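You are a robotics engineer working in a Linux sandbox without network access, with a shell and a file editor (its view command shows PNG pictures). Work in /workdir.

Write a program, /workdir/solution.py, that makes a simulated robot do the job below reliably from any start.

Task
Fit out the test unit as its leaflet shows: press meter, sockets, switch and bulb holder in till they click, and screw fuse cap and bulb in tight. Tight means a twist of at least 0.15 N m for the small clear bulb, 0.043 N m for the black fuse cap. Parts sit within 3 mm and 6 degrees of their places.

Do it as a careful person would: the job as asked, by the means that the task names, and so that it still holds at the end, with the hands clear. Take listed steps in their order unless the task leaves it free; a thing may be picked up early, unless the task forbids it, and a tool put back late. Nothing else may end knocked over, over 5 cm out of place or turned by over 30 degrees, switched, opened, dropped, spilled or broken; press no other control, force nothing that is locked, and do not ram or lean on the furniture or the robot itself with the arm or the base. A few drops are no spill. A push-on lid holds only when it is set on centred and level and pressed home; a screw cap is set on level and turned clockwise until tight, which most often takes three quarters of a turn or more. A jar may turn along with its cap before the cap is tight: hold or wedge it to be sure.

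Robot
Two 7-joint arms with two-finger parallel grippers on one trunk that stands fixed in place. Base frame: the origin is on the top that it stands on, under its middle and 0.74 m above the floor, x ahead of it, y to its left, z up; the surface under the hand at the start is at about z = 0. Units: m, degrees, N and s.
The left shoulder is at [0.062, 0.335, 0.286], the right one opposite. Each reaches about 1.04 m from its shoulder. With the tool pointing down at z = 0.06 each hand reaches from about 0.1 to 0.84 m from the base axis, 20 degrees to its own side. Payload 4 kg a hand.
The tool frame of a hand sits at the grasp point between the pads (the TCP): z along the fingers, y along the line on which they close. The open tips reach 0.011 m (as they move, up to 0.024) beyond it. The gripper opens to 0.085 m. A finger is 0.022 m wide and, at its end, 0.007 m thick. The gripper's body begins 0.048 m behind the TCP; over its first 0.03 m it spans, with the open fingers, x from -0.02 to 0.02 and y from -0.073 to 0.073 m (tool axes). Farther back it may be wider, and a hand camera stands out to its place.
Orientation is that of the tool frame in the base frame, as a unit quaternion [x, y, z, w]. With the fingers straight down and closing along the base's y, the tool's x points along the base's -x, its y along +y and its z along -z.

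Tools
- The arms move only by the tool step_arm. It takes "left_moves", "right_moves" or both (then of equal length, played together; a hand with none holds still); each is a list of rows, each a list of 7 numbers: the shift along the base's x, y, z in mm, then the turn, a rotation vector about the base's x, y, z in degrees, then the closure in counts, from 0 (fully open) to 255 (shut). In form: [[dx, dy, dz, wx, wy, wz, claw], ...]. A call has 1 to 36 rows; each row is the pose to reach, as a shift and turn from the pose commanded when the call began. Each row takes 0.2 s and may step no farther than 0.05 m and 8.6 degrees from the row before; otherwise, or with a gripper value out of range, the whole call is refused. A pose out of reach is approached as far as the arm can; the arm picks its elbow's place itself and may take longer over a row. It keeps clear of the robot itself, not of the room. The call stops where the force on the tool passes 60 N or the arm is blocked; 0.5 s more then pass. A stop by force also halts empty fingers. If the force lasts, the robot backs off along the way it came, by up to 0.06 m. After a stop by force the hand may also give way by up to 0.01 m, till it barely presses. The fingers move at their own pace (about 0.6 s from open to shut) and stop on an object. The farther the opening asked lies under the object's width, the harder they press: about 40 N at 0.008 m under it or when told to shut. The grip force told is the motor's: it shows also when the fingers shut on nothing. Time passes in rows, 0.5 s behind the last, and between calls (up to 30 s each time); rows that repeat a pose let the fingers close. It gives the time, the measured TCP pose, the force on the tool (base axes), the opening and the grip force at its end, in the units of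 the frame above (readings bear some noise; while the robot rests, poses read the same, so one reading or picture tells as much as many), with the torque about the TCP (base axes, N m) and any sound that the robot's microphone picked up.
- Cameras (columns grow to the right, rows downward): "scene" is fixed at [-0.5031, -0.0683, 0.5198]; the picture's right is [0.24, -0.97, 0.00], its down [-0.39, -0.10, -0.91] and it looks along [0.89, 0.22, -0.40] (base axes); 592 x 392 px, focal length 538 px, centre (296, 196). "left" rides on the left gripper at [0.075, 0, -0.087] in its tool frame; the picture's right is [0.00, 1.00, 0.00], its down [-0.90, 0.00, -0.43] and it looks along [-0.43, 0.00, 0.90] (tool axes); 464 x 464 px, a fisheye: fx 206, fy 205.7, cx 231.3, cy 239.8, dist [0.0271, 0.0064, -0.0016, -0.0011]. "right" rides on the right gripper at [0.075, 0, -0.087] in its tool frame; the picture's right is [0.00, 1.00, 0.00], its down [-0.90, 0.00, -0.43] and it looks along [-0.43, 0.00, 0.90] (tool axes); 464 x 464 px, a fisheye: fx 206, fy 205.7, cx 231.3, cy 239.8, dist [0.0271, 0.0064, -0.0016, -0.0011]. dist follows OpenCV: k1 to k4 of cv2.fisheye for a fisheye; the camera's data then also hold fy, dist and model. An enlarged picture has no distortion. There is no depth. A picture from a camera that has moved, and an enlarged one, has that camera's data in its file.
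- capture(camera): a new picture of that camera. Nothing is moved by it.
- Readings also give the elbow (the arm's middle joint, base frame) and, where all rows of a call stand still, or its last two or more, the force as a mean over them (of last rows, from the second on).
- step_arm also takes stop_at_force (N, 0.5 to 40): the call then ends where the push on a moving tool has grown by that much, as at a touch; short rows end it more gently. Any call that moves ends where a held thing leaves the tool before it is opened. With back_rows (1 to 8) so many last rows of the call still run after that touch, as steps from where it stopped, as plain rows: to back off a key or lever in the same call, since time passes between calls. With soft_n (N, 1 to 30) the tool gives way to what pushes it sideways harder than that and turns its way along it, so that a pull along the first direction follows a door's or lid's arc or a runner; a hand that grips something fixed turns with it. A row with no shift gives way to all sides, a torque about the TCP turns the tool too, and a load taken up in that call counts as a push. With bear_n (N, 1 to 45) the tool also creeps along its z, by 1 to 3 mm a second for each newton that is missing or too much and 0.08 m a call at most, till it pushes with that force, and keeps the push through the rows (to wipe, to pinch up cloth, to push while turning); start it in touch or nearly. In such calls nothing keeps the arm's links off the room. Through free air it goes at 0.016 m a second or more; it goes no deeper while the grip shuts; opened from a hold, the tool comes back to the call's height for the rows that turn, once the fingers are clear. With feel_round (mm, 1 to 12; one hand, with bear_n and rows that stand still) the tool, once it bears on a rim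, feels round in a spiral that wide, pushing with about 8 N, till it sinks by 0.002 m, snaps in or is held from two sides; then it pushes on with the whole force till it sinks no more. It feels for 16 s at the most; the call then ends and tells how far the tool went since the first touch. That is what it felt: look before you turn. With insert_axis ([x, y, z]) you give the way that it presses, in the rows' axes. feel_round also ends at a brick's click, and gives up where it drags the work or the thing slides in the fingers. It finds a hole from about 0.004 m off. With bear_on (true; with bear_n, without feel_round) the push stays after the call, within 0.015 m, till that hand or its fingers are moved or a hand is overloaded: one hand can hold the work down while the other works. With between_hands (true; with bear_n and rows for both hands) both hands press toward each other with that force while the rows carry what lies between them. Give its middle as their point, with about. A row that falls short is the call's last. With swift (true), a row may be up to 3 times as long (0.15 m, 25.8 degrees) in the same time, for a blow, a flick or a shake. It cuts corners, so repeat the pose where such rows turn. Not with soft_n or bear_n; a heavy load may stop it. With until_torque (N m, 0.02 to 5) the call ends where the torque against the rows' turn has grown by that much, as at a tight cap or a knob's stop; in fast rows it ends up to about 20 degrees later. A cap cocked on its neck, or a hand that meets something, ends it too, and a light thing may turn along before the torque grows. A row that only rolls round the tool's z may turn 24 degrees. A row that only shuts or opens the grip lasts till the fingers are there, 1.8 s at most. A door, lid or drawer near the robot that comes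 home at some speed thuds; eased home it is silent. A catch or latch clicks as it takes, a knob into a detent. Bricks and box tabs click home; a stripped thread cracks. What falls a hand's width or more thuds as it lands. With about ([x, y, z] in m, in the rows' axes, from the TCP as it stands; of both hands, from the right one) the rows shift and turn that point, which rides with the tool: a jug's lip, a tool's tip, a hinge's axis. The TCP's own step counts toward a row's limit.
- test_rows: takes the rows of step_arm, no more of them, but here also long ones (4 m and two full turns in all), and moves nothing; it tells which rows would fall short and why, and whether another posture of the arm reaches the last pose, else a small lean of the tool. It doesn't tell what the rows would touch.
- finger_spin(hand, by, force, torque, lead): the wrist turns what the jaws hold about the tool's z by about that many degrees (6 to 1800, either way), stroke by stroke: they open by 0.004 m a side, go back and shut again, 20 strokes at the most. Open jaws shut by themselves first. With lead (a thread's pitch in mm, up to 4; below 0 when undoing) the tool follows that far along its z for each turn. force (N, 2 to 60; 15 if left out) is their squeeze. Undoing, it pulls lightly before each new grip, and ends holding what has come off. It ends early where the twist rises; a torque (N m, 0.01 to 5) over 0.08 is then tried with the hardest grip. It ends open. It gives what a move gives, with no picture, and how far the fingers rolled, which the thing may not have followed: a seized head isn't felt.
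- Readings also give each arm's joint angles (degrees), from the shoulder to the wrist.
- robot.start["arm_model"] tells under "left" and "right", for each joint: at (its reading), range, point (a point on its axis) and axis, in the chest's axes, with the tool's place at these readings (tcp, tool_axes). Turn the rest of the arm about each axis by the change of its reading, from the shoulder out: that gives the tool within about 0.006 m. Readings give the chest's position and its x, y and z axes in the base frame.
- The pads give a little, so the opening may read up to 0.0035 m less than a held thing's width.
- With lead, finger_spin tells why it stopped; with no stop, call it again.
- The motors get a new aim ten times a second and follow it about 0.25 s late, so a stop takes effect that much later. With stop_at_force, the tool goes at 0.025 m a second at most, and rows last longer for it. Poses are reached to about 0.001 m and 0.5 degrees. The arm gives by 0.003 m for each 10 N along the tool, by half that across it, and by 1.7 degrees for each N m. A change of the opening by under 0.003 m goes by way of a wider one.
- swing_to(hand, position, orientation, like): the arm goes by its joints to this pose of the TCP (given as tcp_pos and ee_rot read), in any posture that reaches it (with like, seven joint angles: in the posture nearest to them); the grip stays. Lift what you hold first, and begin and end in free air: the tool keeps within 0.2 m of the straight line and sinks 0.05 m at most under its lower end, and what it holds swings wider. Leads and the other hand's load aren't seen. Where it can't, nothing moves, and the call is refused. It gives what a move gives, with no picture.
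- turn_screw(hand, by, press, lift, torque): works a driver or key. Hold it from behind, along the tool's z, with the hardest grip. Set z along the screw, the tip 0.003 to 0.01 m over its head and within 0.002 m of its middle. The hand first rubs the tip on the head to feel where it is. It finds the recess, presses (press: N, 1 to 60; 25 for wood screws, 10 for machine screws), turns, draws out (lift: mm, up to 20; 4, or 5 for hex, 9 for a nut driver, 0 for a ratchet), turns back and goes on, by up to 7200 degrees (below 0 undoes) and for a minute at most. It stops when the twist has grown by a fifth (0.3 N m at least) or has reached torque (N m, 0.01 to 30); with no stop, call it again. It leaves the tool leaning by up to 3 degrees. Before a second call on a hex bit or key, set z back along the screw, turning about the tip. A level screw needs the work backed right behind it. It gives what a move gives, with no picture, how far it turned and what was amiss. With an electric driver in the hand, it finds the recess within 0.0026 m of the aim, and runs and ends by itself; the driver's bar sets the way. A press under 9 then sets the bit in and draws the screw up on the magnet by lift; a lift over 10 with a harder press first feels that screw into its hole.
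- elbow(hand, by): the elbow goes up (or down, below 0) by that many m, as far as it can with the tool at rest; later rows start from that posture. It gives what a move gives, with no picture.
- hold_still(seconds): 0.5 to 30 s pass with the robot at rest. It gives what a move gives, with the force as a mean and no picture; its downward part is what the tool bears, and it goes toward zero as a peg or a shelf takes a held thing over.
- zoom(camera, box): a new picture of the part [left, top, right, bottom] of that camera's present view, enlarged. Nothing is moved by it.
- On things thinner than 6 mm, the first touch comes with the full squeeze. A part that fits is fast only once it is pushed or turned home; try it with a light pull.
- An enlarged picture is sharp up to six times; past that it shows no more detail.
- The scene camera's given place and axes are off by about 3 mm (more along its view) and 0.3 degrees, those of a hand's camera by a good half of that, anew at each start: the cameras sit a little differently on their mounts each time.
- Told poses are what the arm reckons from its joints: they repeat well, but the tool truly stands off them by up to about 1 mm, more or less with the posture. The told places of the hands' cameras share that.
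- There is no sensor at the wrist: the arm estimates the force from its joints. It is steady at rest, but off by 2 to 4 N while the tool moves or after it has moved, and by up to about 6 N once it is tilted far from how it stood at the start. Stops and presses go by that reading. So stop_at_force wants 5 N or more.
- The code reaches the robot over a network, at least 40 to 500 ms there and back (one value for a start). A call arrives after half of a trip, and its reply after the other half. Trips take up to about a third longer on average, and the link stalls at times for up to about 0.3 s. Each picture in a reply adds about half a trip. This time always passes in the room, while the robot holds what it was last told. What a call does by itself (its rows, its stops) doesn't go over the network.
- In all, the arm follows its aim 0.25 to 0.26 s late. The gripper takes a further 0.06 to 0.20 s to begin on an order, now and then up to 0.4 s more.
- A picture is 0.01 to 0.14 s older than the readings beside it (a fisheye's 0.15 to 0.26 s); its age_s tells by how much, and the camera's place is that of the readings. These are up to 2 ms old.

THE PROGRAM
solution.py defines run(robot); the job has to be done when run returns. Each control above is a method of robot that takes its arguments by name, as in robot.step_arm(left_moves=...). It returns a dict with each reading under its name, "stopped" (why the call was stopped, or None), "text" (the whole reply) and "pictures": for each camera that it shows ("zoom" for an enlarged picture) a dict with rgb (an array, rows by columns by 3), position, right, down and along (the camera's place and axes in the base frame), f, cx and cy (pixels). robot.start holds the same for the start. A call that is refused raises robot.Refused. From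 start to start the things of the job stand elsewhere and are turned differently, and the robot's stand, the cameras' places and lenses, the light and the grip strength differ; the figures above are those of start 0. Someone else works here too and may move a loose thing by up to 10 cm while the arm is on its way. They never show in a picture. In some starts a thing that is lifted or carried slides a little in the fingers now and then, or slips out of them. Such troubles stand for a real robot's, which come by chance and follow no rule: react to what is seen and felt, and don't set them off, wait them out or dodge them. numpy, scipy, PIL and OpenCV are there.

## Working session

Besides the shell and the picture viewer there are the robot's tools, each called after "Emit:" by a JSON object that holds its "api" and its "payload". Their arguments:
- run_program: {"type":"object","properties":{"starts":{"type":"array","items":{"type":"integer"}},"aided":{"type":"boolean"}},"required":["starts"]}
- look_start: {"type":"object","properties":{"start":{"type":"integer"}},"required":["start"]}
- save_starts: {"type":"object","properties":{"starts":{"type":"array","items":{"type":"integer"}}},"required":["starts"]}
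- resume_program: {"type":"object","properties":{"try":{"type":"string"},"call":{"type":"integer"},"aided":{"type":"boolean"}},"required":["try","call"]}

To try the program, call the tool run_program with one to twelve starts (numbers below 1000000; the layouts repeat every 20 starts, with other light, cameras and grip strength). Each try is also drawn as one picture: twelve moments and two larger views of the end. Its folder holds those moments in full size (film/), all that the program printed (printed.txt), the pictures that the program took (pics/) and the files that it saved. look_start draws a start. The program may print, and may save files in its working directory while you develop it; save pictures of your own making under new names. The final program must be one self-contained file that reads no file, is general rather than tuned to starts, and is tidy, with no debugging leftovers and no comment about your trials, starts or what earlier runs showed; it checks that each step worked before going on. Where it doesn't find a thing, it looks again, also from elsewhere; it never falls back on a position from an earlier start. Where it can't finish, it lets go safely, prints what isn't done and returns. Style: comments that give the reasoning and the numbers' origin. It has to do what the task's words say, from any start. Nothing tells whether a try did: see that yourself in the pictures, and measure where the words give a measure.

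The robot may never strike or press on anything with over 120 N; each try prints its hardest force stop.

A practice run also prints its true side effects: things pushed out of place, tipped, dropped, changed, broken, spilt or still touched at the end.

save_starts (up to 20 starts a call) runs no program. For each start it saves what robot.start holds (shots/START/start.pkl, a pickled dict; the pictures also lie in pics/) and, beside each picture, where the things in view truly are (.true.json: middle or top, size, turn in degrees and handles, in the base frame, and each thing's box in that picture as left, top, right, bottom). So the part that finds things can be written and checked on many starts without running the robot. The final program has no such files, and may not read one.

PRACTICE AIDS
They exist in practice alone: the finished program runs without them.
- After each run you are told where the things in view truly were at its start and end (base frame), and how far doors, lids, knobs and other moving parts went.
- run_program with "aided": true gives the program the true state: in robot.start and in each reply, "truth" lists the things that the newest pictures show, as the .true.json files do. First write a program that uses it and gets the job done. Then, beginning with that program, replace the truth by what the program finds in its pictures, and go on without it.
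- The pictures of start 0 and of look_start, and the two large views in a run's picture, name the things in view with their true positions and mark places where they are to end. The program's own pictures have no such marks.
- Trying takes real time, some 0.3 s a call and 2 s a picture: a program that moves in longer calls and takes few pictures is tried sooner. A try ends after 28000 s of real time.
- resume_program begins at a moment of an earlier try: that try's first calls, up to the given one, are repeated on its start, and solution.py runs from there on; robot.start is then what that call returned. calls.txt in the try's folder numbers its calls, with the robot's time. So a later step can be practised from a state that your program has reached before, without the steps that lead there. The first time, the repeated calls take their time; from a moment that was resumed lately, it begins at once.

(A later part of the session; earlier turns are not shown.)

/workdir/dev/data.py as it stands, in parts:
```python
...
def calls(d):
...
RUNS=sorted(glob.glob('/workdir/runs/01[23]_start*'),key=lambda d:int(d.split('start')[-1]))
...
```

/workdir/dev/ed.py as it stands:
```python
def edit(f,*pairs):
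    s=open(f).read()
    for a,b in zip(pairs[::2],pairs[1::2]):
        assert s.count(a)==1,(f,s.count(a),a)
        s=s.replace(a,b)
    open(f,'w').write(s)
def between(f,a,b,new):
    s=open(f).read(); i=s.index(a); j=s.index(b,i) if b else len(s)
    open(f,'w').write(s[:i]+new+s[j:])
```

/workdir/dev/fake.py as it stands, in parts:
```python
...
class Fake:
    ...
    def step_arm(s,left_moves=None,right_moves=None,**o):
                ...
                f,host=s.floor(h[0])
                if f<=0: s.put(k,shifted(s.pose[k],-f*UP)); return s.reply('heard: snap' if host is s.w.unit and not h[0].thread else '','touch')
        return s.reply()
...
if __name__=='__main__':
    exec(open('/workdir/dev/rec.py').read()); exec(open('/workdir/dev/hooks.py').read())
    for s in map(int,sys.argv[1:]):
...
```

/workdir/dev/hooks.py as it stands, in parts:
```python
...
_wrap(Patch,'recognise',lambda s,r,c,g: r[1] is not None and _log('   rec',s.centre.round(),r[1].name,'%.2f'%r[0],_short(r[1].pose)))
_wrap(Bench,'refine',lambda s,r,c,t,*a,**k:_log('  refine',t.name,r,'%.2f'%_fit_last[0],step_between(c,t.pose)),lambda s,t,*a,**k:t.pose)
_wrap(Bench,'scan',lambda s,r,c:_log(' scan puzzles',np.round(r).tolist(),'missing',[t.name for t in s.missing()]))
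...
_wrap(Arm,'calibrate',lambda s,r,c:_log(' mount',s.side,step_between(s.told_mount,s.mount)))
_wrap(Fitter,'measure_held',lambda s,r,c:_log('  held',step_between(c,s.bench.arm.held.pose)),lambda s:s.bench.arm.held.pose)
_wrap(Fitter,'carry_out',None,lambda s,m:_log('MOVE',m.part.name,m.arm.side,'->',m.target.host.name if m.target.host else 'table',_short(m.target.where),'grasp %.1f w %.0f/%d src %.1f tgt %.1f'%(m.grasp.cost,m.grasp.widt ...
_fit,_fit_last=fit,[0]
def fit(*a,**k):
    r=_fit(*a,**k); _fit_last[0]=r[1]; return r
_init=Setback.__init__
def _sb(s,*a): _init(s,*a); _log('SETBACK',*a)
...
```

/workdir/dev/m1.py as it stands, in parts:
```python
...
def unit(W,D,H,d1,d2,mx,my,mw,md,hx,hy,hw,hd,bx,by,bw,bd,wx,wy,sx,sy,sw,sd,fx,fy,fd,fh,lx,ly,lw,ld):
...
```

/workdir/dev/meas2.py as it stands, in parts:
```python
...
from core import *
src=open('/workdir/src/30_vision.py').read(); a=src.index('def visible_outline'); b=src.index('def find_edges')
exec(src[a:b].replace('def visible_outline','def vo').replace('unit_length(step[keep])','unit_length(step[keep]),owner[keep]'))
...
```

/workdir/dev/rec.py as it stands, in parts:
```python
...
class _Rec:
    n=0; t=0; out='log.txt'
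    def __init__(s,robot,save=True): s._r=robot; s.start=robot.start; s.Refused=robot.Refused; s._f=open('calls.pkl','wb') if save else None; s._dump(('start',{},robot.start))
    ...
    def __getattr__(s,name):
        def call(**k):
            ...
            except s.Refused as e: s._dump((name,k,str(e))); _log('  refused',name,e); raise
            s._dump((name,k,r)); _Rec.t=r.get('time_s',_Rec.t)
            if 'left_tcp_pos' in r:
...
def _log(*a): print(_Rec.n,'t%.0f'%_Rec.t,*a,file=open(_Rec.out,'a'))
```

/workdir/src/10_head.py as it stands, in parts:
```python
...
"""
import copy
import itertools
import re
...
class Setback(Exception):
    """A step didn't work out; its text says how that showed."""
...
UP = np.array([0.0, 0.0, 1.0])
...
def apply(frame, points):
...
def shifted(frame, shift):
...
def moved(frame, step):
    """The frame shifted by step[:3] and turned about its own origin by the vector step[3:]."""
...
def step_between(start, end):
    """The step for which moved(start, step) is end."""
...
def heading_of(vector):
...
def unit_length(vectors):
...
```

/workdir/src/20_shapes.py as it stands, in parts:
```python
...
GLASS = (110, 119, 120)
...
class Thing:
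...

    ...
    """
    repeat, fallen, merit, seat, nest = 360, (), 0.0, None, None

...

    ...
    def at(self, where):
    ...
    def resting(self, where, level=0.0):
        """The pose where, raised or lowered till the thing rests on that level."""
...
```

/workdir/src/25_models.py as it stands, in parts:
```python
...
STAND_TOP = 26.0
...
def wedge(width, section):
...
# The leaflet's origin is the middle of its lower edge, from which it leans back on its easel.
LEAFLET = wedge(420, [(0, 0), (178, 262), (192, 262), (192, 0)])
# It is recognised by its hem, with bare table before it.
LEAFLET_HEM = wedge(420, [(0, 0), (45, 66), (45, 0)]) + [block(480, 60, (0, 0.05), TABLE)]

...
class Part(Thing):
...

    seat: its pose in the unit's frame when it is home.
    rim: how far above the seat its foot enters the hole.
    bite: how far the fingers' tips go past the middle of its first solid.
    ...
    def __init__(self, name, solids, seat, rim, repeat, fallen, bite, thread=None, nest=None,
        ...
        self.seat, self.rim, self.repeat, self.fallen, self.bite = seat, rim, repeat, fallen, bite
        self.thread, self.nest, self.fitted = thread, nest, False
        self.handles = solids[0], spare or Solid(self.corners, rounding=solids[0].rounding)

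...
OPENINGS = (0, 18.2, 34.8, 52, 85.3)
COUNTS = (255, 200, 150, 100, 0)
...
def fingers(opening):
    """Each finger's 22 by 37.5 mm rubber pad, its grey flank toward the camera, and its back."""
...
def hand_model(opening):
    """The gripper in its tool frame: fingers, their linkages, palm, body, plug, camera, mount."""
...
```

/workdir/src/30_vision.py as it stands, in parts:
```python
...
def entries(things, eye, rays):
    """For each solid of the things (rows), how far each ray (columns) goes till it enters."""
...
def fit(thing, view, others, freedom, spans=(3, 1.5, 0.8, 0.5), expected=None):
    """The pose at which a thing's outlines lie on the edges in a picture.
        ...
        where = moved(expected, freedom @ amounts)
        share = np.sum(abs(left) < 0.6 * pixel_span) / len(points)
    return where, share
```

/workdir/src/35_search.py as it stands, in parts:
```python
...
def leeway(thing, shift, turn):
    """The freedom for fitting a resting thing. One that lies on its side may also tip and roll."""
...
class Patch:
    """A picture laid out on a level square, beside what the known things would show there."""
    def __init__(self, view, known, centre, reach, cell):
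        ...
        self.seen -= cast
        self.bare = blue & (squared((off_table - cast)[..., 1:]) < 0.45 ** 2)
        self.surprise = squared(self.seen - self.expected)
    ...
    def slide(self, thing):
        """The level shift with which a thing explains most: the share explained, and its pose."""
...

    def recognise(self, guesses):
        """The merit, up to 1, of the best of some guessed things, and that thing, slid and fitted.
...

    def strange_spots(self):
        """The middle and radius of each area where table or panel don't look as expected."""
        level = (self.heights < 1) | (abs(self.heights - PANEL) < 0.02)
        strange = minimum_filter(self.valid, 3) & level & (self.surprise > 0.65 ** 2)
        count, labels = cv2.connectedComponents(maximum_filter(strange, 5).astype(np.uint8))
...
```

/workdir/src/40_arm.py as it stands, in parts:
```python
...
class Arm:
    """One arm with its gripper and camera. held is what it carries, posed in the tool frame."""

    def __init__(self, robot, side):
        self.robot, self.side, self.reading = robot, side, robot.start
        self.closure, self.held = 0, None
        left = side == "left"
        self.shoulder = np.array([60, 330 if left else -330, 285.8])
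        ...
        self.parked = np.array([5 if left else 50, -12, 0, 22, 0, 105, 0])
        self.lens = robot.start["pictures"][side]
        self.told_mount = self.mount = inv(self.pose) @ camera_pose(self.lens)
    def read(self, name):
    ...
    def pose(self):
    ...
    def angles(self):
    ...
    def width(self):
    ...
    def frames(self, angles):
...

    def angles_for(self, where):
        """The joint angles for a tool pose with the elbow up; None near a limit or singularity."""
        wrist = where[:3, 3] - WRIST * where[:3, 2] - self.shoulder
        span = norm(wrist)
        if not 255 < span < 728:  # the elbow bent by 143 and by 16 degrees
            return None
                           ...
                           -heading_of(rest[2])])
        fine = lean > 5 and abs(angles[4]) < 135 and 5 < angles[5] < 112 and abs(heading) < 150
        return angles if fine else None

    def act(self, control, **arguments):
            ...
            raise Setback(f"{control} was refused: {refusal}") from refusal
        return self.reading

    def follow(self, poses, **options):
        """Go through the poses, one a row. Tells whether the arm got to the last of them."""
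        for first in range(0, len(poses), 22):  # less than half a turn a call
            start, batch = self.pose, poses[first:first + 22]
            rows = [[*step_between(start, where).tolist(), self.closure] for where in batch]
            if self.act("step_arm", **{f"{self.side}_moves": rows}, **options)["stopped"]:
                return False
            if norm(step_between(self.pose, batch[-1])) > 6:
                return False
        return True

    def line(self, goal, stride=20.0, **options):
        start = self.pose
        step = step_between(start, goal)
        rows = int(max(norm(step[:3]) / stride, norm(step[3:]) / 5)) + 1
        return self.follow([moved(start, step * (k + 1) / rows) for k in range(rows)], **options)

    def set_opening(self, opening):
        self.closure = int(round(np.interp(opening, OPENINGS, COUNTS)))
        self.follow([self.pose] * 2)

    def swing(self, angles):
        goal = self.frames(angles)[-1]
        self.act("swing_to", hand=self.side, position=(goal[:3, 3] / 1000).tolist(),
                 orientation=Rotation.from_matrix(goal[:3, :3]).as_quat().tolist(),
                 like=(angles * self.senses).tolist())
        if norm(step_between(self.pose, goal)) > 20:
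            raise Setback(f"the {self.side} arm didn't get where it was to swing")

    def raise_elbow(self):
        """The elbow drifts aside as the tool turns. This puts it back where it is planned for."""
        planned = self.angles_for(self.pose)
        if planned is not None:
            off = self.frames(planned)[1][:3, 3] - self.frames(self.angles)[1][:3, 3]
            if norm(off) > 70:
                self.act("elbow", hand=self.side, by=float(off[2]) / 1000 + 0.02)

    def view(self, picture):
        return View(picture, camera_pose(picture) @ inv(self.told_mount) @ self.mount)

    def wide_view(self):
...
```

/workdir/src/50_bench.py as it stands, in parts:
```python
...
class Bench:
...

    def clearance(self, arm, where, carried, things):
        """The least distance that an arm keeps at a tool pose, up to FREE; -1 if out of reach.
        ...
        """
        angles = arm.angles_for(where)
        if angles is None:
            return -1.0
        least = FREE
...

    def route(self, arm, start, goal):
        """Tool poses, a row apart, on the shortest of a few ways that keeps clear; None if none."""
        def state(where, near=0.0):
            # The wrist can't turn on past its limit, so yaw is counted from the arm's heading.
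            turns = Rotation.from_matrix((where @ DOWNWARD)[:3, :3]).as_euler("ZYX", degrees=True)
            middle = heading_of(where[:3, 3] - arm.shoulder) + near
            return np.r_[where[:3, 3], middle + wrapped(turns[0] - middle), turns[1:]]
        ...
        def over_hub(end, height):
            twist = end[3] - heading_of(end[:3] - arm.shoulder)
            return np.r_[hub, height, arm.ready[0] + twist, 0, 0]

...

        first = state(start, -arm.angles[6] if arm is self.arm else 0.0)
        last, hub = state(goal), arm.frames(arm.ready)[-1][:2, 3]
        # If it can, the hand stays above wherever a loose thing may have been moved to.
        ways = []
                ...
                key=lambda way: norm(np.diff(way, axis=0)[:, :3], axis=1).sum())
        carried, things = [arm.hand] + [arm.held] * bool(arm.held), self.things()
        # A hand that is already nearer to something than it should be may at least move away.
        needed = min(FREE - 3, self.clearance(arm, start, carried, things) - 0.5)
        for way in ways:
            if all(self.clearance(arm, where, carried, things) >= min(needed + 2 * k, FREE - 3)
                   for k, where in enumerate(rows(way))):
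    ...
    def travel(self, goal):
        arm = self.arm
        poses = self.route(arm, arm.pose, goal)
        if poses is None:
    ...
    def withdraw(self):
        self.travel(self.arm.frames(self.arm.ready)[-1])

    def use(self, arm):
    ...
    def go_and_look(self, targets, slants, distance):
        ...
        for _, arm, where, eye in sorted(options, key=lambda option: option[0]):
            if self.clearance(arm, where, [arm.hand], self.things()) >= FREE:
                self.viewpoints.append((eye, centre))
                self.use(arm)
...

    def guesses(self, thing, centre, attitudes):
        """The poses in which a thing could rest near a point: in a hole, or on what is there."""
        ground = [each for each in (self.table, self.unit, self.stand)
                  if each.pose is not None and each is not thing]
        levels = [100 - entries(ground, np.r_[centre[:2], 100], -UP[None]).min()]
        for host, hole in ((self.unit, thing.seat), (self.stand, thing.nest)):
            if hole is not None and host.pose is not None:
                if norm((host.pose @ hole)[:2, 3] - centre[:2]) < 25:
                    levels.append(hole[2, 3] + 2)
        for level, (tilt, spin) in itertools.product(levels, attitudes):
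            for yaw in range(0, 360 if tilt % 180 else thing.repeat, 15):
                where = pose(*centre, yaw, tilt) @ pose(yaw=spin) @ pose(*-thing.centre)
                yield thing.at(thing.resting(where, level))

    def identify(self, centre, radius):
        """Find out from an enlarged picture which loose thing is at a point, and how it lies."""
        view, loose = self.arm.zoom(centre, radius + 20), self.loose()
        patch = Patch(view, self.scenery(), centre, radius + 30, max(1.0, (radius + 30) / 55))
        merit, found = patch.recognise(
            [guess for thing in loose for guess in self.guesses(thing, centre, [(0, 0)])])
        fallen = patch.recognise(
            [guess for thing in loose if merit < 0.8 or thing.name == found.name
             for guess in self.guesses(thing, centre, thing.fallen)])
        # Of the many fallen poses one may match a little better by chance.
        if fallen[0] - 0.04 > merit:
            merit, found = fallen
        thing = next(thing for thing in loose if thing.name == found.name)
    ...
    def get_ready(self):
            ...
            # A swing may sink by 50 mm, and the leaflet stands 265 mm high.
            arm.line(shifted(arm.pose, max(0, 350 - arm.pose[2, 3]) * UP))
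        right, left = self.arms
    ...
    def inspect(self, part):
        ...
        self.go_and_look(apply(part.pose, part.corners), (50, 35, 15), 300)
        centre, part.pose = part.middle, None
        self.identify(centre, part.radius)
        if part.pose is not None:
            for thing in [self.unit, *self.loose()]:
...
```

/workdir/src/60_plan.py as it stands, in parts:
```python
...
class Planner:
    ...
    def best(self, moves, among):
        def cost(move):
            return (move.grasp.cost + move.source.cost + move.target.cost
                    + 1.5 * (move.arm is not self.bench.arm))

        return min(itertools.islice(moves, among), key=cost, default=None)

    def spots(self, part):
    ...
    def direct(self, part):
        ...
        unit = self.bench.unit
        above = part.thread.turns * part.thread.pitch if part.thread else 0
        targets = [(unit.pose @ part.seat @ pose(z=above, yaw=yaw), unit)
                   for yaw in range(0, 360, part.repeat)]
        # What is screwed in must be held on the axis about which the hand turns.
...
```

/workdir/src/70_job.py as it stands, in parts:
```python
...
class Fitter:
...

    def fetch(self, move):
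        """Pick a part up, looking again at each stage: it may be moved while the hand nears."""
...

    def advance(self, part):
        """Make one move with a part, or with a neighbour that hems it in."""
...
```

```bash
cd /workdir && python - <<'EOF'
exec(open('dev/ed.py').read())
edit('src/25_models.py','wedge(420, [(0, 0), (178, 262), (192, 262), (192, 0)])','wedge(428, [(-1, 0), (136, 266), (146, 266), (192, 0)])','[(0, 0), (45, 66), (45, 0)]','[(0, 0), (35, 66), (35, 0)]')
edit('src/30_vision.py','share = np.sum(abs(left) < 0.6 * pixel_span)','share = np.sum(abs(left) < 0.8 * pixel_span)')
edit('src/35_search.py','[..., 1:]) < 0.45 ** 2)','[..., 1:]) < 0.55 ** 2)','level & (self.surprise > 0.65 ** 2)','level & ~self.bare & (self.surprise > 0.6 ** 2)')
edit('src/40_arm.py','''        self.closure, self.held = 0, None
''','''        self.closure, self.held, self.aim = 0, None, self.pose
''','''    def angles_for(self, where):
        """The joint angles for a tool pose with the elbow up; None near a limit or singularity."""
''','''    def angles_for(self, where, passing=False):
        """The joint angles for a tool pose with the elbow up; None near a limit or singularity.

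        In passing, the arm may come nearer to these than where it is to work.
        """
        slack = 5 * passing
''','255 < span < 728: ','258 - slack < span < 726 + slack: ','by 143 and by 16','by 142 and by 18',
'''        fine = lean > 5 and abs(angles[4]) < 135 and 5 < angles[5] < 112 and abs(heading) < 150
''','''        fine = (abs(heading) < 150 + slack and lean > 5 - 4 * slack
                and abs(angles[4]) < 130 + slack and 10 - slack < angles[5] < 110 + slack)
''','''        return self.reading

''','''        self.aim = self.pose
        return self.reading

''','''    """One arm with its gripper and camera. held is what it carries, posed in the tool frame."""''',
'''    """One arm with its gripper and camera.

    held: what it carries, posed in the tool frame.
    aim: the commanded tool pose, from which rows count. The true one scatters round it by 0.4 mm.
    """''')
between('src/40_arm.py','    def follow','    def raise_elbow','''    def follow(self, poses, **options):
        """Go through the poses, one a row. Tells whether the arm got to the last of them."""
        for first in range(0, len(poses), 22):  # less than half a turn a call
            start, batch = self.aim, poses[first:first + 22]
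            rows = [[*step_between(start, where).tolist(), self.closure] for where in batch]
            reply = self.act("step_arm", **{f"{self.side}_moves": rows}, **options)
            off = step_between(batch[-1], self.pose)
            if "on the row's line" in reply["text"]:
                way = unit_length(np.array(rows[-1][:3]))
                self.aim = shifted(batch[-1], way * (way @ off[:3]))
            if reply["stopped"] or norm(off) > 6:
                return False
            # A little of each miss is believed, so that a lasting one wears off.
            self.aim = moved(batch[-1], 0.15 * off)
        return True

    def line(self, goal, stride=20.0, **options):
        step = step_between(self.aim, goal)
        rows = int(max(norm(step[:3]) / stride, norm(step[3:]) / 5)) + 1
        return self.follow([moved(self.aim, step * (k + 1) / rows) for k in range(rows)], **options)

    def shift(self, way, stride=10.0, **options):
        return self.line(shifted(self.aim, way), stride, **options)

    def set_opening(self, opening):
        closure = int(round(np.interp(opening, OPENINGS, COUNTS)))
        if closure != self.closure:
            self.closure = closure
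            self.follow([self.aim] * 2)

    def swing(self, angles):
        """Go to a posture by the joints. Where no way is found at once, it is taken in parts."""
        for parts in (1, 2, 3):
            try:
                for stage in np.linspace(self.angles, angles, parts + 1)[1:]:
                    goal = self.frames(stage)[-1]
                    self.act("swing_to", hand=self.side, position=(goal[:3, 3] / 1000).tolist(),
                             orientation=Rotation.from_matrix(goal[:3, :3]).as_quat().tolist(),
                             like=(stage * self.senses).tolist())
            except Setback:
                continue
            if norm(step_between(self.pose, goal)) < 20:
                return
            break
        raise Setback(f"the {self.side} arm didn't get where it was to swing")

''')
edit('src/50_bench.py','def clearance(self, arm, where, carried, things):','def clearance(self, arm, where, carried, things, passing=False):',
'''        angles = arm.angles_for(where)
        if angles is None:
            return -1.0''','''        angles = arm.angles_for(where, passing)
        if angles is None:
            return -1.0''',
'def route(self, arm, start, goal):','def route(self, arm, start, goal, carried, twist=0.0):',
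'''None if none."""
        def state''','''None if none.

        twist: the wrist's last joint at the start.
        """
        def state''',
'''            twist = end[3] - heading_of(end[:3] - arm.shoulder)
            return np.r_[hub, height, arm.ready[0] + twist, 0, 0]''','''            aside = end[3] - heading_of(end[:3] - arm.shoulder)
            return np.r_[arm.hub[:2, 3], height, arm.ready[0] + aside, 0, 0]''',
'''        first = state(start, -arm.angles[6] if arm is self.arm else 0.0)
        last, hub = state(goal), arm.frames(arm.ready)[-1][:2, 3]
''','''        first, last, things = state(start, -twist), state(goal), self.things()
''','''        carried, things = [arm.hand] + [arm.held] * bool(arm.held), self.things()
''','','self.clearance(arm, start, carried, things) - 0.5)','self.clearance(arm, start, carried, things, True) - 0.5)',
'self.clearance(arm, where, carried, things) >= min(needed + 2 * k, FREE - 3)','self.clearance(arm, where, carried, things, True) >= min(needed + k, FREE - 3)',
'poses = self.route(arm, arm.pose, goal)','carried = [arm.hand, arm.held] if arm.held else [arm.hand]\n        poses = self.route(arm, arm.aim, goal, carried, arm.angles[6])',
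'self.travel(self.arm.frames(self.arm.ready)[-1])','self.travel(self.arm.hub)',
'''            if self.clearance(arm, where, [arm.hand], self.things()) >= FREE:
''','''            if (self.clearance(arm, where, [arm.hand], self.things()) >= FREE
                    and self.route(arm, arm.hub, where, [arm.hand])):
''','arm.line(shifted(arm.pose, max(0, 350 - arm.pose[2, 3]) * UP))','arm.shift(max(0, 350 - arm.pose[2, 3]) * UP, 20)')
edit('src/40_arm.py','''        self.lens = ''','''        self.hub = self.frames(self.ready)[-1]
        self.lens = ''')
between('src/50_bench.py','    def guesses','        fallen = patch','''    def guesses(self, thing, centre, attitudes):
        """The poses in which a thing could rest on what is under a point."""
        ground = [each for each in (self.table, self.unit, self.stand)
                  if each.pose is not None and each is not thing]
        level = 100 - entries(ground, np.r_[centre[:2], 100], -UP[None]).min()
        for tilt, spin in attitudes:
            for yaw in range(0, 360 if tilt % 180 else thing.repeat, 15):
                where = pose(*centre, yaw, tilt) @ pose(yaw=spin) @ pose(*-thing.centre)
                yield thing.at(thing.resting(where, level))

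    def in_holes(self, centre):
        """The parts that could sit near a point in their own holes, in the unit or the stand."""
        holes = [(part, host, hole) for part in self.parts if not part.fitted for host, hole in (
            (self.unit, part.seat), (self.unit, part.perch), (self.stand, part.nest))]
        placed = [part.at(host.pose @ hole) for part, host, hole in holes
                  if hole is not None and host.pose is not None]
        return [part for part in placed if norm((part.middle - centre)[:2]) < 25]

    def identify(self, centre, radius, hunches=()):
        """Find out from an enlarged picture which loose thing is at a point, and how it lies."""
        view, loose = self.arm.zoom(centre, radius + 20), self.loose()
        patch = Patch(view, self.scenery(), centre, radius + 30, max(1.0, (radius + 30) / 55))
        merit, found = patch.recognise(
            [guess for thing in loose for guess in self.guesses(thing, centre, [(0, 0)])],
            [*hunches, *self.in_holes(centre)])
''')
edit('src/50_bench.py','''        centre, part.pose = part.middle, None
        self.identify(centre, part.radius)
''','''        centre, hunch, part.pose = part.middle, part.at(part.pose), None
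        self.identify(centre, part.radius, [hunch])
''')
between('src/35_search.py','    def recognise','    def strange_spots','''    def recognise(self, guesses, placed=()):
        """The merit, up to 1, of the best of some things, and that thing where it fits best.

        The guesses are slid into place first. Areas tell the things apart; edges tell by small
        details which way up and round they lie.
        """
        slid = sorted([(*self.slide(guess), guess) for guess in guesses], key=lambda each: -each[0])
        likely = [guess.at(where) for share, where, guess in slid[:8] if share > slid[0][0] - 0.15]
        results = []
        for thing in [*likely, *placed]:
            where, found = fit(thing, self.view, self.known, leeway(thing, 4, 8))
            explained, in_sight = self.explained(thing.at(where))
            results.append(((explained + found) / 2 * min(1, 0.5 + in_sight), thing.at(where)))
        return max(results, key=lambda each: each[0], default=(-1.0, None))

''')
edit('src/20_shapes.py',"repeat, fallen, merit, seat, nest = 360, (), 0.0, None, None","repeat, fallen, merit = 360, (), 0.0")
edit('src/25_models.py','''        self.handles = ''','''        self.perch = seat @ pose(z=thread.turns * thread.pitch if thread else 4)
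        self.handles = ''','''    rim: how far''','''    perch: the same when it rests on its catches or on the start of its thread.
    rim: how far''','self.thread, self.nest, self.fitted = thread, nest, False','self.thread, self.nest, self.turned, self.fitted = thread, nest, 0.0, False')
edit('src/60_plan.py','''1.5 * (move.arm is not self.bench.arm))

        return min(itertools.islice(moves, among), key=cost, default=None)
''','''3 * (move.arm is not self.bench.arm))

        def passable(move):
            part, arm, grasp, source, target = move
            hand, held = hand_model(grasp.opening), part.at(inv(grasp.hold))
            return (self.bench.route(arm, arm.hub, source.hover, [hand]) is not None
                    and self.bench.route(arm, source.hover, target.hover, [hand, held]) is not None)

        return next(filter(passable, sorted(itertools.islice(moves, among), key=cost)), None)
''','''        above = part.thread.turns * part.thread.pitch if part.thread else 0
        targets = [(unit.pose @ part.seat @ pose(z=above, yaw=yaw), unit)
                   for yaw''','''        targets = [(unit.pose @ part.perch @ pose(yaw=yaw), unit)
                   for yaw''')
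between('src/70_job.py','    def fetch','    def advance','''    def grip(self, move):
        """Take hold of a part, looking again at each stage: it may be moved while the hand nears."""
        bench, (part, arm, grasp, source, _) = self.bench, move
        for stage in range(3):
            if not bench.refine(part) or norm(step_between(source.where, part.pose)[:3]) > 8:
                part.pose = None
                raise Setback("it is no longer where it was seen")
            goal = part.pose @ grasp.hold
            if stage and norm(step_between(arm.aim, goal)[:3]) < 1.2:
                break
            if not arm.line(goal, 5, stop_at_force=TOUCH):
                raise Setback("the hand didn't get down to it")
        # Glass gets about two thirds of the full squeeze, which comes 8 mm under the width.
        arm.set_opening(grasp.width - 6.5 if part.solids[0].colour == GLASS else 0)
        if arm.width < 10 or grasp.square and abs(arm.width - grasp.width + 0.5) > 3:
            part.pose = None
            raise Setback("the fingers didn't close on it")
        held = inv(arm.pose) @ part.pose
        held[1, 3] = inv(grasp.hold)[1, 3]  # the closing fingers centre it between them
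        arm.held, part.pose = part.at(held), None

    def still_held(self):
        """Whether the part is still in the hand: without it, the fingers shut as far as asked."""
        arm = self.bench.arm
        if arm.held and arm.width < np.interp(-arm.closure, np.negative(COUNTS), OPENINGS) + 2:
            arm.held = None
        return bool(arm.held)

    def measure_held(self):
        """See how the part sits in the fingers. Between the pads it can slide and swivel."""
        bench, arm = self.bench, self.bench.arm
        hand, held = arm.pose, arm.held.at(arm.pose @ arm.held.pose)
        view, known = arm.zoom(held.middle, held.radius + 8), bench.scenery()
        axes = np.kron(np.eye(2), hand[:3, :3])
        firm = fit(held, view, known, axes * [1, 1, 0.7, 0.3, 0.7, 1.5], (2, 1.5, 0.8, 0.5))
        slid = [fit(held.at(hand @ pose(x, 0, z) @ arm.held.pose), view, known,
                    axes * [8, 1, 8, 0.5, 12, 1.5], (5, 4, 3, 2, 1.5, 0.8, 0.5), held.pose)
                for x, z in ((0, 0), (-6, 0), (6, 0), (0, 8))]
        where, share = max(slid, key=lambda each: each[1])
        if firm[1] > share - 0.1:
            where, share = firm
        if share < 0.35:
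            raise Setback("it can't be made out in the hand")
        arm.held = held.at(inv(hand) @ where)

    def bring(self, place):
        """Carry the held part over a place. Gives the tool pose that puts it there."""
        bench, arm, where, host = self.bench, self.bench.arm, place.where, place.host
        if self.still_held():
            bench.travel(place.hover)
        if not self.still_held():
            raise Setback("it slipped out of the fingers")
        if host:
            self.measure_held()
            within = inv(host.pose) @ where
            if not bench.refine(host, (host.middle + arm.held.at(where).middle) / 2, 80):
                raise Setback(f"the {host.name} can't be made out")
            where = host.pose @ within
        return where @ inv(arm.held.pose)

    def lower_into(self, goal, depth):
        """Lower the held part into a hole, in which it is that deep when the tool is at goal."""
        arm = self.bench.arm

        def entered():
            return arm.pose[2, 3] - goal[2, 3] < depth / 2

        if not arm.line(shifted(goal, (depth + 5) * UP), 10):
            raise Setback("the hand didn't get to the hole")
        arm.line(shifted(goal, -7 * UP), 1.5, stop_at_force=TOUCH)
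        if not entered():
            arm.follow([arm.aim] * 4, bear_n=8, feel_round=3, insert_axis=[0, 0, -1])
        if not entered():
            raise Setback("it didn't go into its hole")

    def press_home(self):
        """Press the part in till it clicks. If no click is heard, a light pull tells."""
        arm = self.bench.arm
        clicked = "snap" in arm.reading["text"]
        for _ in range(2):
            arm.shift(-18 * UP, 1.0, stop_at_force=PRESS)
            clicked |= "snap" in arm.reading["text"]
            if clicked:
                return
        pressed = arm.pose
        arm.shift(7 * UP, 0.7, stop_at_force=TOUCH)
        if arm.pose[2, 3] - pressed[2, 3] > 1.5:
            raise Setback("it didn't click in")

    def screw_home(self, part):
        """Turn the part till the twist is reached, and once more to see that it stays so."""
        arm, thread = self.bench.arm, part.thread
        arm.held = None  # the hole carries it from here on
        for _ in range(6):
            text = arm.act("finger_spin", hand=arm.side, by=360 * (thread.turns + 1), force=15,
                           torque=thread.torque, lead=thread.pitch)["text"]
            rolled = float(re.search(r"rolled: (-?[\\d.]+)", text)[1])
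            part.turned += rolled
            if "torque asked" in text and rolled < 15 and part.turned > 360 * (thread.turns - 0.5):
                return
        raise Setback("it didn't come tight")

    def let_go(self, grasp, place):
        """Open the fingers and go back the way the hand came to a place."""
        arm = self.bench.arm
        arm.set_opening(grasp.opening)
        arm.held = None
        self.back_off(grasp, place)

    def back_off(self, grasp, place):
        arm = self.bench.arm
        way = unit_length(place.hover[:3, 3] - (place.where @ grasp.hold)[:3, 3])
        left = way @ (place.hover[:3, 3] - arm.aim[:3, 3])
        if left > 2:
            arm.shift(left * way)

    def set_down(self, part, grasp, place):
        arm, goal = self.bench.arm, self.bring(place)
        if place.host:
            self.lower_into(goal, STAND_TOP - part.nest[2, 3])
        else:
            arm.line(shifted(goal, 15 * UP), 10)
            arm.line(shifted(goal, -4 * UP), 1.0, stop_at_force=TOUCH)
        part.pose = place.where
        self.let_go(grasp, place)

    def insert(self, part, grasp, place):
        arm, goal = self.bench.arm, self.bring(place)
        slid = step_between(grasp.hold, inv(arm.held.pose))
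        aside, askew = (2, 3) if part.thread else (7, 8)
        if norm(slid[:2]) > aside or not -2 < slid[2] < 5 or norm(slid[3:5]) > askew:
            raise Setback("it has slid in the fingers")
        self.lower_into(goal, part.seat[2, 3] + part.rim - part.perch[2, 3])

    def check(self, part):
        """See that a part sits in its seat, well within the task's 3 mm and 6 degrees."""
        bench = self.bench
        for again in range(3):
            part.pose = bench.unit.pose @ part.seat
            if again:
                bench.go_and_look(apply(part.pose, part.solids[0].corners), (35, 20), 300)
            bench.refine(bench.unit, (bench.unit.middle + part.middle) / 2, 80)
            part.pose = seat = bench.unit.pose @ part.seat
            if bench.refine(part, turn=2):
                off = step_between(seat, part.pose)
                if norm(off[:3]) < 2.5 and norm(off[3:]) < 5:
                    part.pose, part.fitted = seat, True
                    return
        raise Setback("it doesn't show in its seat")

    def put_aside(self, move):
        """Set a part that is left in the hand down safely: upright, or else where it came from."""
        part, arm, grasp, source, _ = move
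        grasp = grasp._replace(hold=inv(arm.held.pose))
        places = [self.planner.setdown(arm, part, grasp, targets)
                  for targets in self.planner.upright_places(part)]
        for place in filter(None, places + [source]):
            with contextlib.suppress(Setback):
                self.set_down(part, grasp, place)
            if not self.still_held():
                return
            self.back_off(grasp, place)

    def carry_out(self, move):
        """Make a move. However it ends, the hand is empty and in free air afterwards."""
        bench, (part, arm, grasp, source, target) = self.bench, move
        bench.use(arm)
        arm.set_opening(grasp.opening)
        bench.travel(source.hover)
        near = source
        try:
            self.grip(move)
            # A part that has dropped into its own hole stays in it.
            if target.host is not bench.unit or norm((source.where - target.where)[:2, 3]) > 3:
                self.back_off(grasp, source)
                near = target
                (self.insert if target.host is bench.unit else self.set_down)(part, grasp, target)
            if target.host is bench.unit:
                if part.thread:
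                    self.screw_home(part)
                else:
                    self.press_home()
                arm.held = None
        finally:
            if self.still_held():
                self.back_off(grasp, near)
                self.put_aside(move)
            else:
                self.let_go(grasp, near)
        if target.host is bench.unit:
            self.check(part)

''')
edit('src/10_head.py','import copy\n','import contextlib\nimport copy\n')
edit('dev/hooks.py',"""_log('  held',step_between(c,s.bench.arm.held.pose))""","""_log('  held',step_between(c,s.bench.arm.held.pose),'shares',np.round(_fit_last[-5:],2).tolist(),_err(s.bench.arm.held.at(s.bench.arm.pose@s.bench.arm.held.pose)))""",
"'%.2f'%_fit_last[0],step_between(c,t.pose))","'%.2f'%_fit_last[-1],step_between(c,t.pose),_err(t))","_fit_last[0]=r[1]","_fit_last.append(r[1])",
"_init=Setback","""_N={'panel meter':'meter','black socket module':'black socket','white socket module':'white socket','red switch module':'switch','black fuse cap':'fuse cap','white bulb holder':'bulb holder','small clear bulb':'bulb','bulb stand':'stand'}
def _err(t):
    for d in _Rec.truth or ():
        if _N.get(d['name'])==t.name: return 'true%s tilt %s'%((1000*np.array(d['centre'])-t.middle).round(),d['tilt'])
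    return ''
_init=Setback""")
edit('dev/rec.py',"n=0; t=0;","n=0; t=0; truth=None;","_Rec.t=r.get('time_s',_Rec.t)","_Rec.t=r.get('time_s',_Rec.t); _Rec.truth=r.get('truth')")
edit('dev/fake.py',"'heard: snap' if host is s.w.unit and not h[0].thread else '','touch')","\"on the row's line \"+('heard: snap' if host is s.w.unit and not h[0].thread else ''),'touch')")
EOF
python - <<'EOF'
exec(open('/workdir/dev/data.py').read())
for i,(n,k,r) in enumerate(calls(RUNS[0])):
    if i==10: print(str(r['truth'])[:300])
EOF
export OMP_NUM_THREADS=1 OPENBLAS_NUM_THREADS=1; (timeout 550 python dev/fake.py 5 12 13 2>&1 | tail -30) & (timeout 550 python dev/fake.py 14 18 6 2>&1 | tail -30); wait
```

```text
[{'name': 'panel meter', 'centre': [0.497, 0.392, 0.015], 'size': [0.055, 0.043, 0.029], 'yaw': -175.0, 'tilt': 0, 'foot_top_z': [0.0, 0.029]}, {'name': 'black socket module', 'centre': [0.2, 0.288, 0.015], 'size': [0.035, 0.039, 0.029], 'yaw': -51.0, 'tilt': 0, 'foot_top_z': [0.0, 0.029]}, {'name':
== start 5
Traceback (most recent call last):
  File "/workdir/dev/fake.py", line 83, in <module>
    print('== start',s); t0=time.process_time(); R=Fake(s); run(R,False); print('   calls',R.n,'pics',R.pics,'time',round(R.t),'cpu',round(time.process_time()-t0),'least gap',round(R.least,1),'moves',[' '.join(l.split('[')[0].split()[3:]) for l in open(_Rec.out) if 'MOVE' in l and '> unit' not in l],flush=True)
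                                                            ~~~^^^^^^^^^
  File "<string>", line 31, in run
  File "/workdir/src/70_job.py", line 233, in run
    bench.get_ready()
    ~~~~~~~~~~~~~~~^^
  File "/workdir/src/50_bench.py", line 326, in get_ready
    self.search()
    ~~~~~~~~~~~^^
  File "/workdir/src/50_bench.py", line 286, in search
    puzzles += self.scan()
               ~~~~~~~~~^^
  File "<string>", line 5, in g
  File "/workdir/src/50_bench.py", line 273, in scan
    if not self.identify(centre, radius):
           ~~~~~~~~~~~~~^^^^^^^^^^^^^^^^
  File "/workdir/src/50_bench.py", line 230, in identify
    merit, found = patch.recognise(
                   ~~~~~~~~~~~~~~~^
  File "<string>", line 6, in g
TypeError: <lambda>() takes 4 positional arguments but 5 were given
== start 14
Traceback (most recent call last):
  File "/workdir/dev/fake.py", line 83, in <module>
    print('== start',s); t0=time.process_time(); R=Fake(s); run(R,False); print('   calls',R.n,'pics',R.pics,'time',round(R.t),'cpu',round(time.process_time()-t0),'least gap',round(R.least,1),'moves',[' '.join(l.split('[')[0].split()[3:]) for l in open(_Rec.out) if 'MOVE' in l and '> unit' not in l],flush=True)
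                                                            ~~~^^^^^^^^^
  File "<string>", line 31, in run
  File "/workdir/src/70_job.py", line 233, in run
    bench.get_ready()
    ~~~~~~~~~~~~~~~^^
  File "/workdir/src/50_bench.py", line 326, in get_ready
    self.search()
    ~~~~~~~~~~~^^
  File "/workdir/src/50_bench.py", line 286, in search
    puzzles += self.scan()
               ~~~~~~~~~^^
  File "<string>", line 5, in g
  File "/workdir/src/50_bench.py", line 273, in scan
    if not self.identify(centre, radius):
           ~~~~~~~~~~~~~^^^^^^^^^^^^^^^^
  File "/workdir/src/50_bench.py", line 230, in identify
    merit, found = patch.recognise(
                   ~~~~~~~~~~~~~~~^
  File "<string>", line 6, in g
TypeError: <lambda>() takes 4 positional arguments but 5 were given
```

```bash
cd /workdir && ls && wc -l src/*.py dev/*.py && cat dev/hooks.py && cat dev/build.sh
```

```text
dev
pics
runs
shots
solution.py
src
start0
view
    89 src/10_head.py
   145 src/20_shapes.py
   150 src/25_models.py
   144 src/30_vision.py
   118 src/35_search.py
   186 src/40_arm.py
   350 src/50_bench.py
   178 src/60_plan.py
   243 src/70_job.py
    42 dev/core.py
    25 dev/data.py
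    44 dev/dims.py
    39 dev/e1.py
    56 dev/e2.py
     9 dev/e3.py
    41 dev/e4.py
    24 dev/e5.py
    59 dev/e6.py
    12 dev/e7.py
    29 dev/e8.py
     9 dev/ed.py
    83 dev/fake.py
    32 dev/hooks.py
    17 dev/lst.py
     7 dev/m1.py
    21 dev/m2.py
    25 dev/m3.py
    15 dev/m4.py
    82 dev/meas.py
    25 dev/meas2.py
    79 dev/mini.py
    12 dev/mont.py
    25 dev/ortho.py
    24 dev/rec.py
    30 dev/replay.py
    25 dev/t_rec.py
  2494 total
def _wrap(cls,name,after=None,before=None):
    f=getattr(cls,name)
    def g(self,*a,**k):
        c=before(self,*a,**k) if before else None
        r=f(self,*a,**k)
        if after: after(self,r,c,*a,**k)
        return r
    setattr(cls,name,g)
_wrap(Patch,'recognise',lambda s,r,c,g: r[1] is not None and _log('   rec',s.centre.round(),r[1].name,'%.2f'%r[0],_short(r[1].pose)))
_wrap(Bench,'refine',lambda s,r,c,t,*a,**k:_log('  refine',t.name,r,'%.2f'%_fit_last[-1],step_between(c,t.pose),_err(t)),lambda s,t,*a,**k:t.pose)
_wrap(Bench,'scan',lambda s,r,c:_log(' scan puzzles',np.round(r).tolist(),'missing',[t.name for t in s.missing()]))
_wrap(Bench,'is_gone',lambda s,r,c,t,*a:r and _log('  gone',t.name))
_wrap(Bench,'go_and_look',None,lambda s,t,*a:_log(' look at',t.mean(0).round()))
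_wrap(Bench,'find_unit',lambda s,r,c:_log(' unit',r,_short(s.unit.pose),_short(s.leaflet.pose)))
_wrap(Arm,'calibrate',lambda s,r,c:_log(' mount',s.side,step_between(s.told_mount,s.mount)))
_wrap(Fitter,'measure_held',lambda s,r,c:_log('  held',step_between(c,s.bench.arm.held.pose),'shares',np.round(_fit_last[-5:],2).tolist(),_err(s.bench.arm.held.at(s.bench.arm.pose@s.bench.arm.held.pose))),lambda s:s.bench.arm.held.pose)
_wrap(Fitter,'carry_out',None,lambda s,m:_log('MOVE',m.part.name,m.arm.side,'->',m.target.host.name if m.target.host else 'table',_short(m.target.where),'grasp %.1f w %.0f/%d src %.1f tgt %.1f'%(m.grasp.cost,m.grasp.width,m.grasp.opening,m.source.cost,m.target.cost),_short(m.grasp.hold@DOWNWARD)))
_fit,_fit_last=fit,[0]
def fit(*a,**k):
    r=_fit(*a,**k); _fit_last.append(r[1]); return r
_N={'panel meter':'meter','black socket module':'black socket','white socket module':'white socket','red switch module':'switch','black fuse cap':'fuse cap','white bulb holder':'bulb holder','small clear bulb':'bulb','bulb stand':'stand'}
def _err(t):
    for d in _Rec.truth or ():
        if _N.get(d['name'])==t.name: return 'true%s tilt %s'%((1000*np.array(d['centre'])-t.middle).round(),d['tilt'])
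    return ''
_init=Setback.__init__
def _sb(s,*a): _init(s,*a); _log('SETBACK',*a)
Setback.__init__=_sb
_run=run
def run(robot,save=True):
    try: _run(_Rec(robot,save))
    except Exception: _log('CRASH',_tb.format_exc()); raise
#!/bin/bash
# build.sh [extra files...]: concatenates the sources (and dev extras) into solution.py
cd /workdir && cat src/[1-8]*.py "$@" > solution.py && python -c "import ast;ast.parse(open('solution.py').read())" && wc -l solution.py
```

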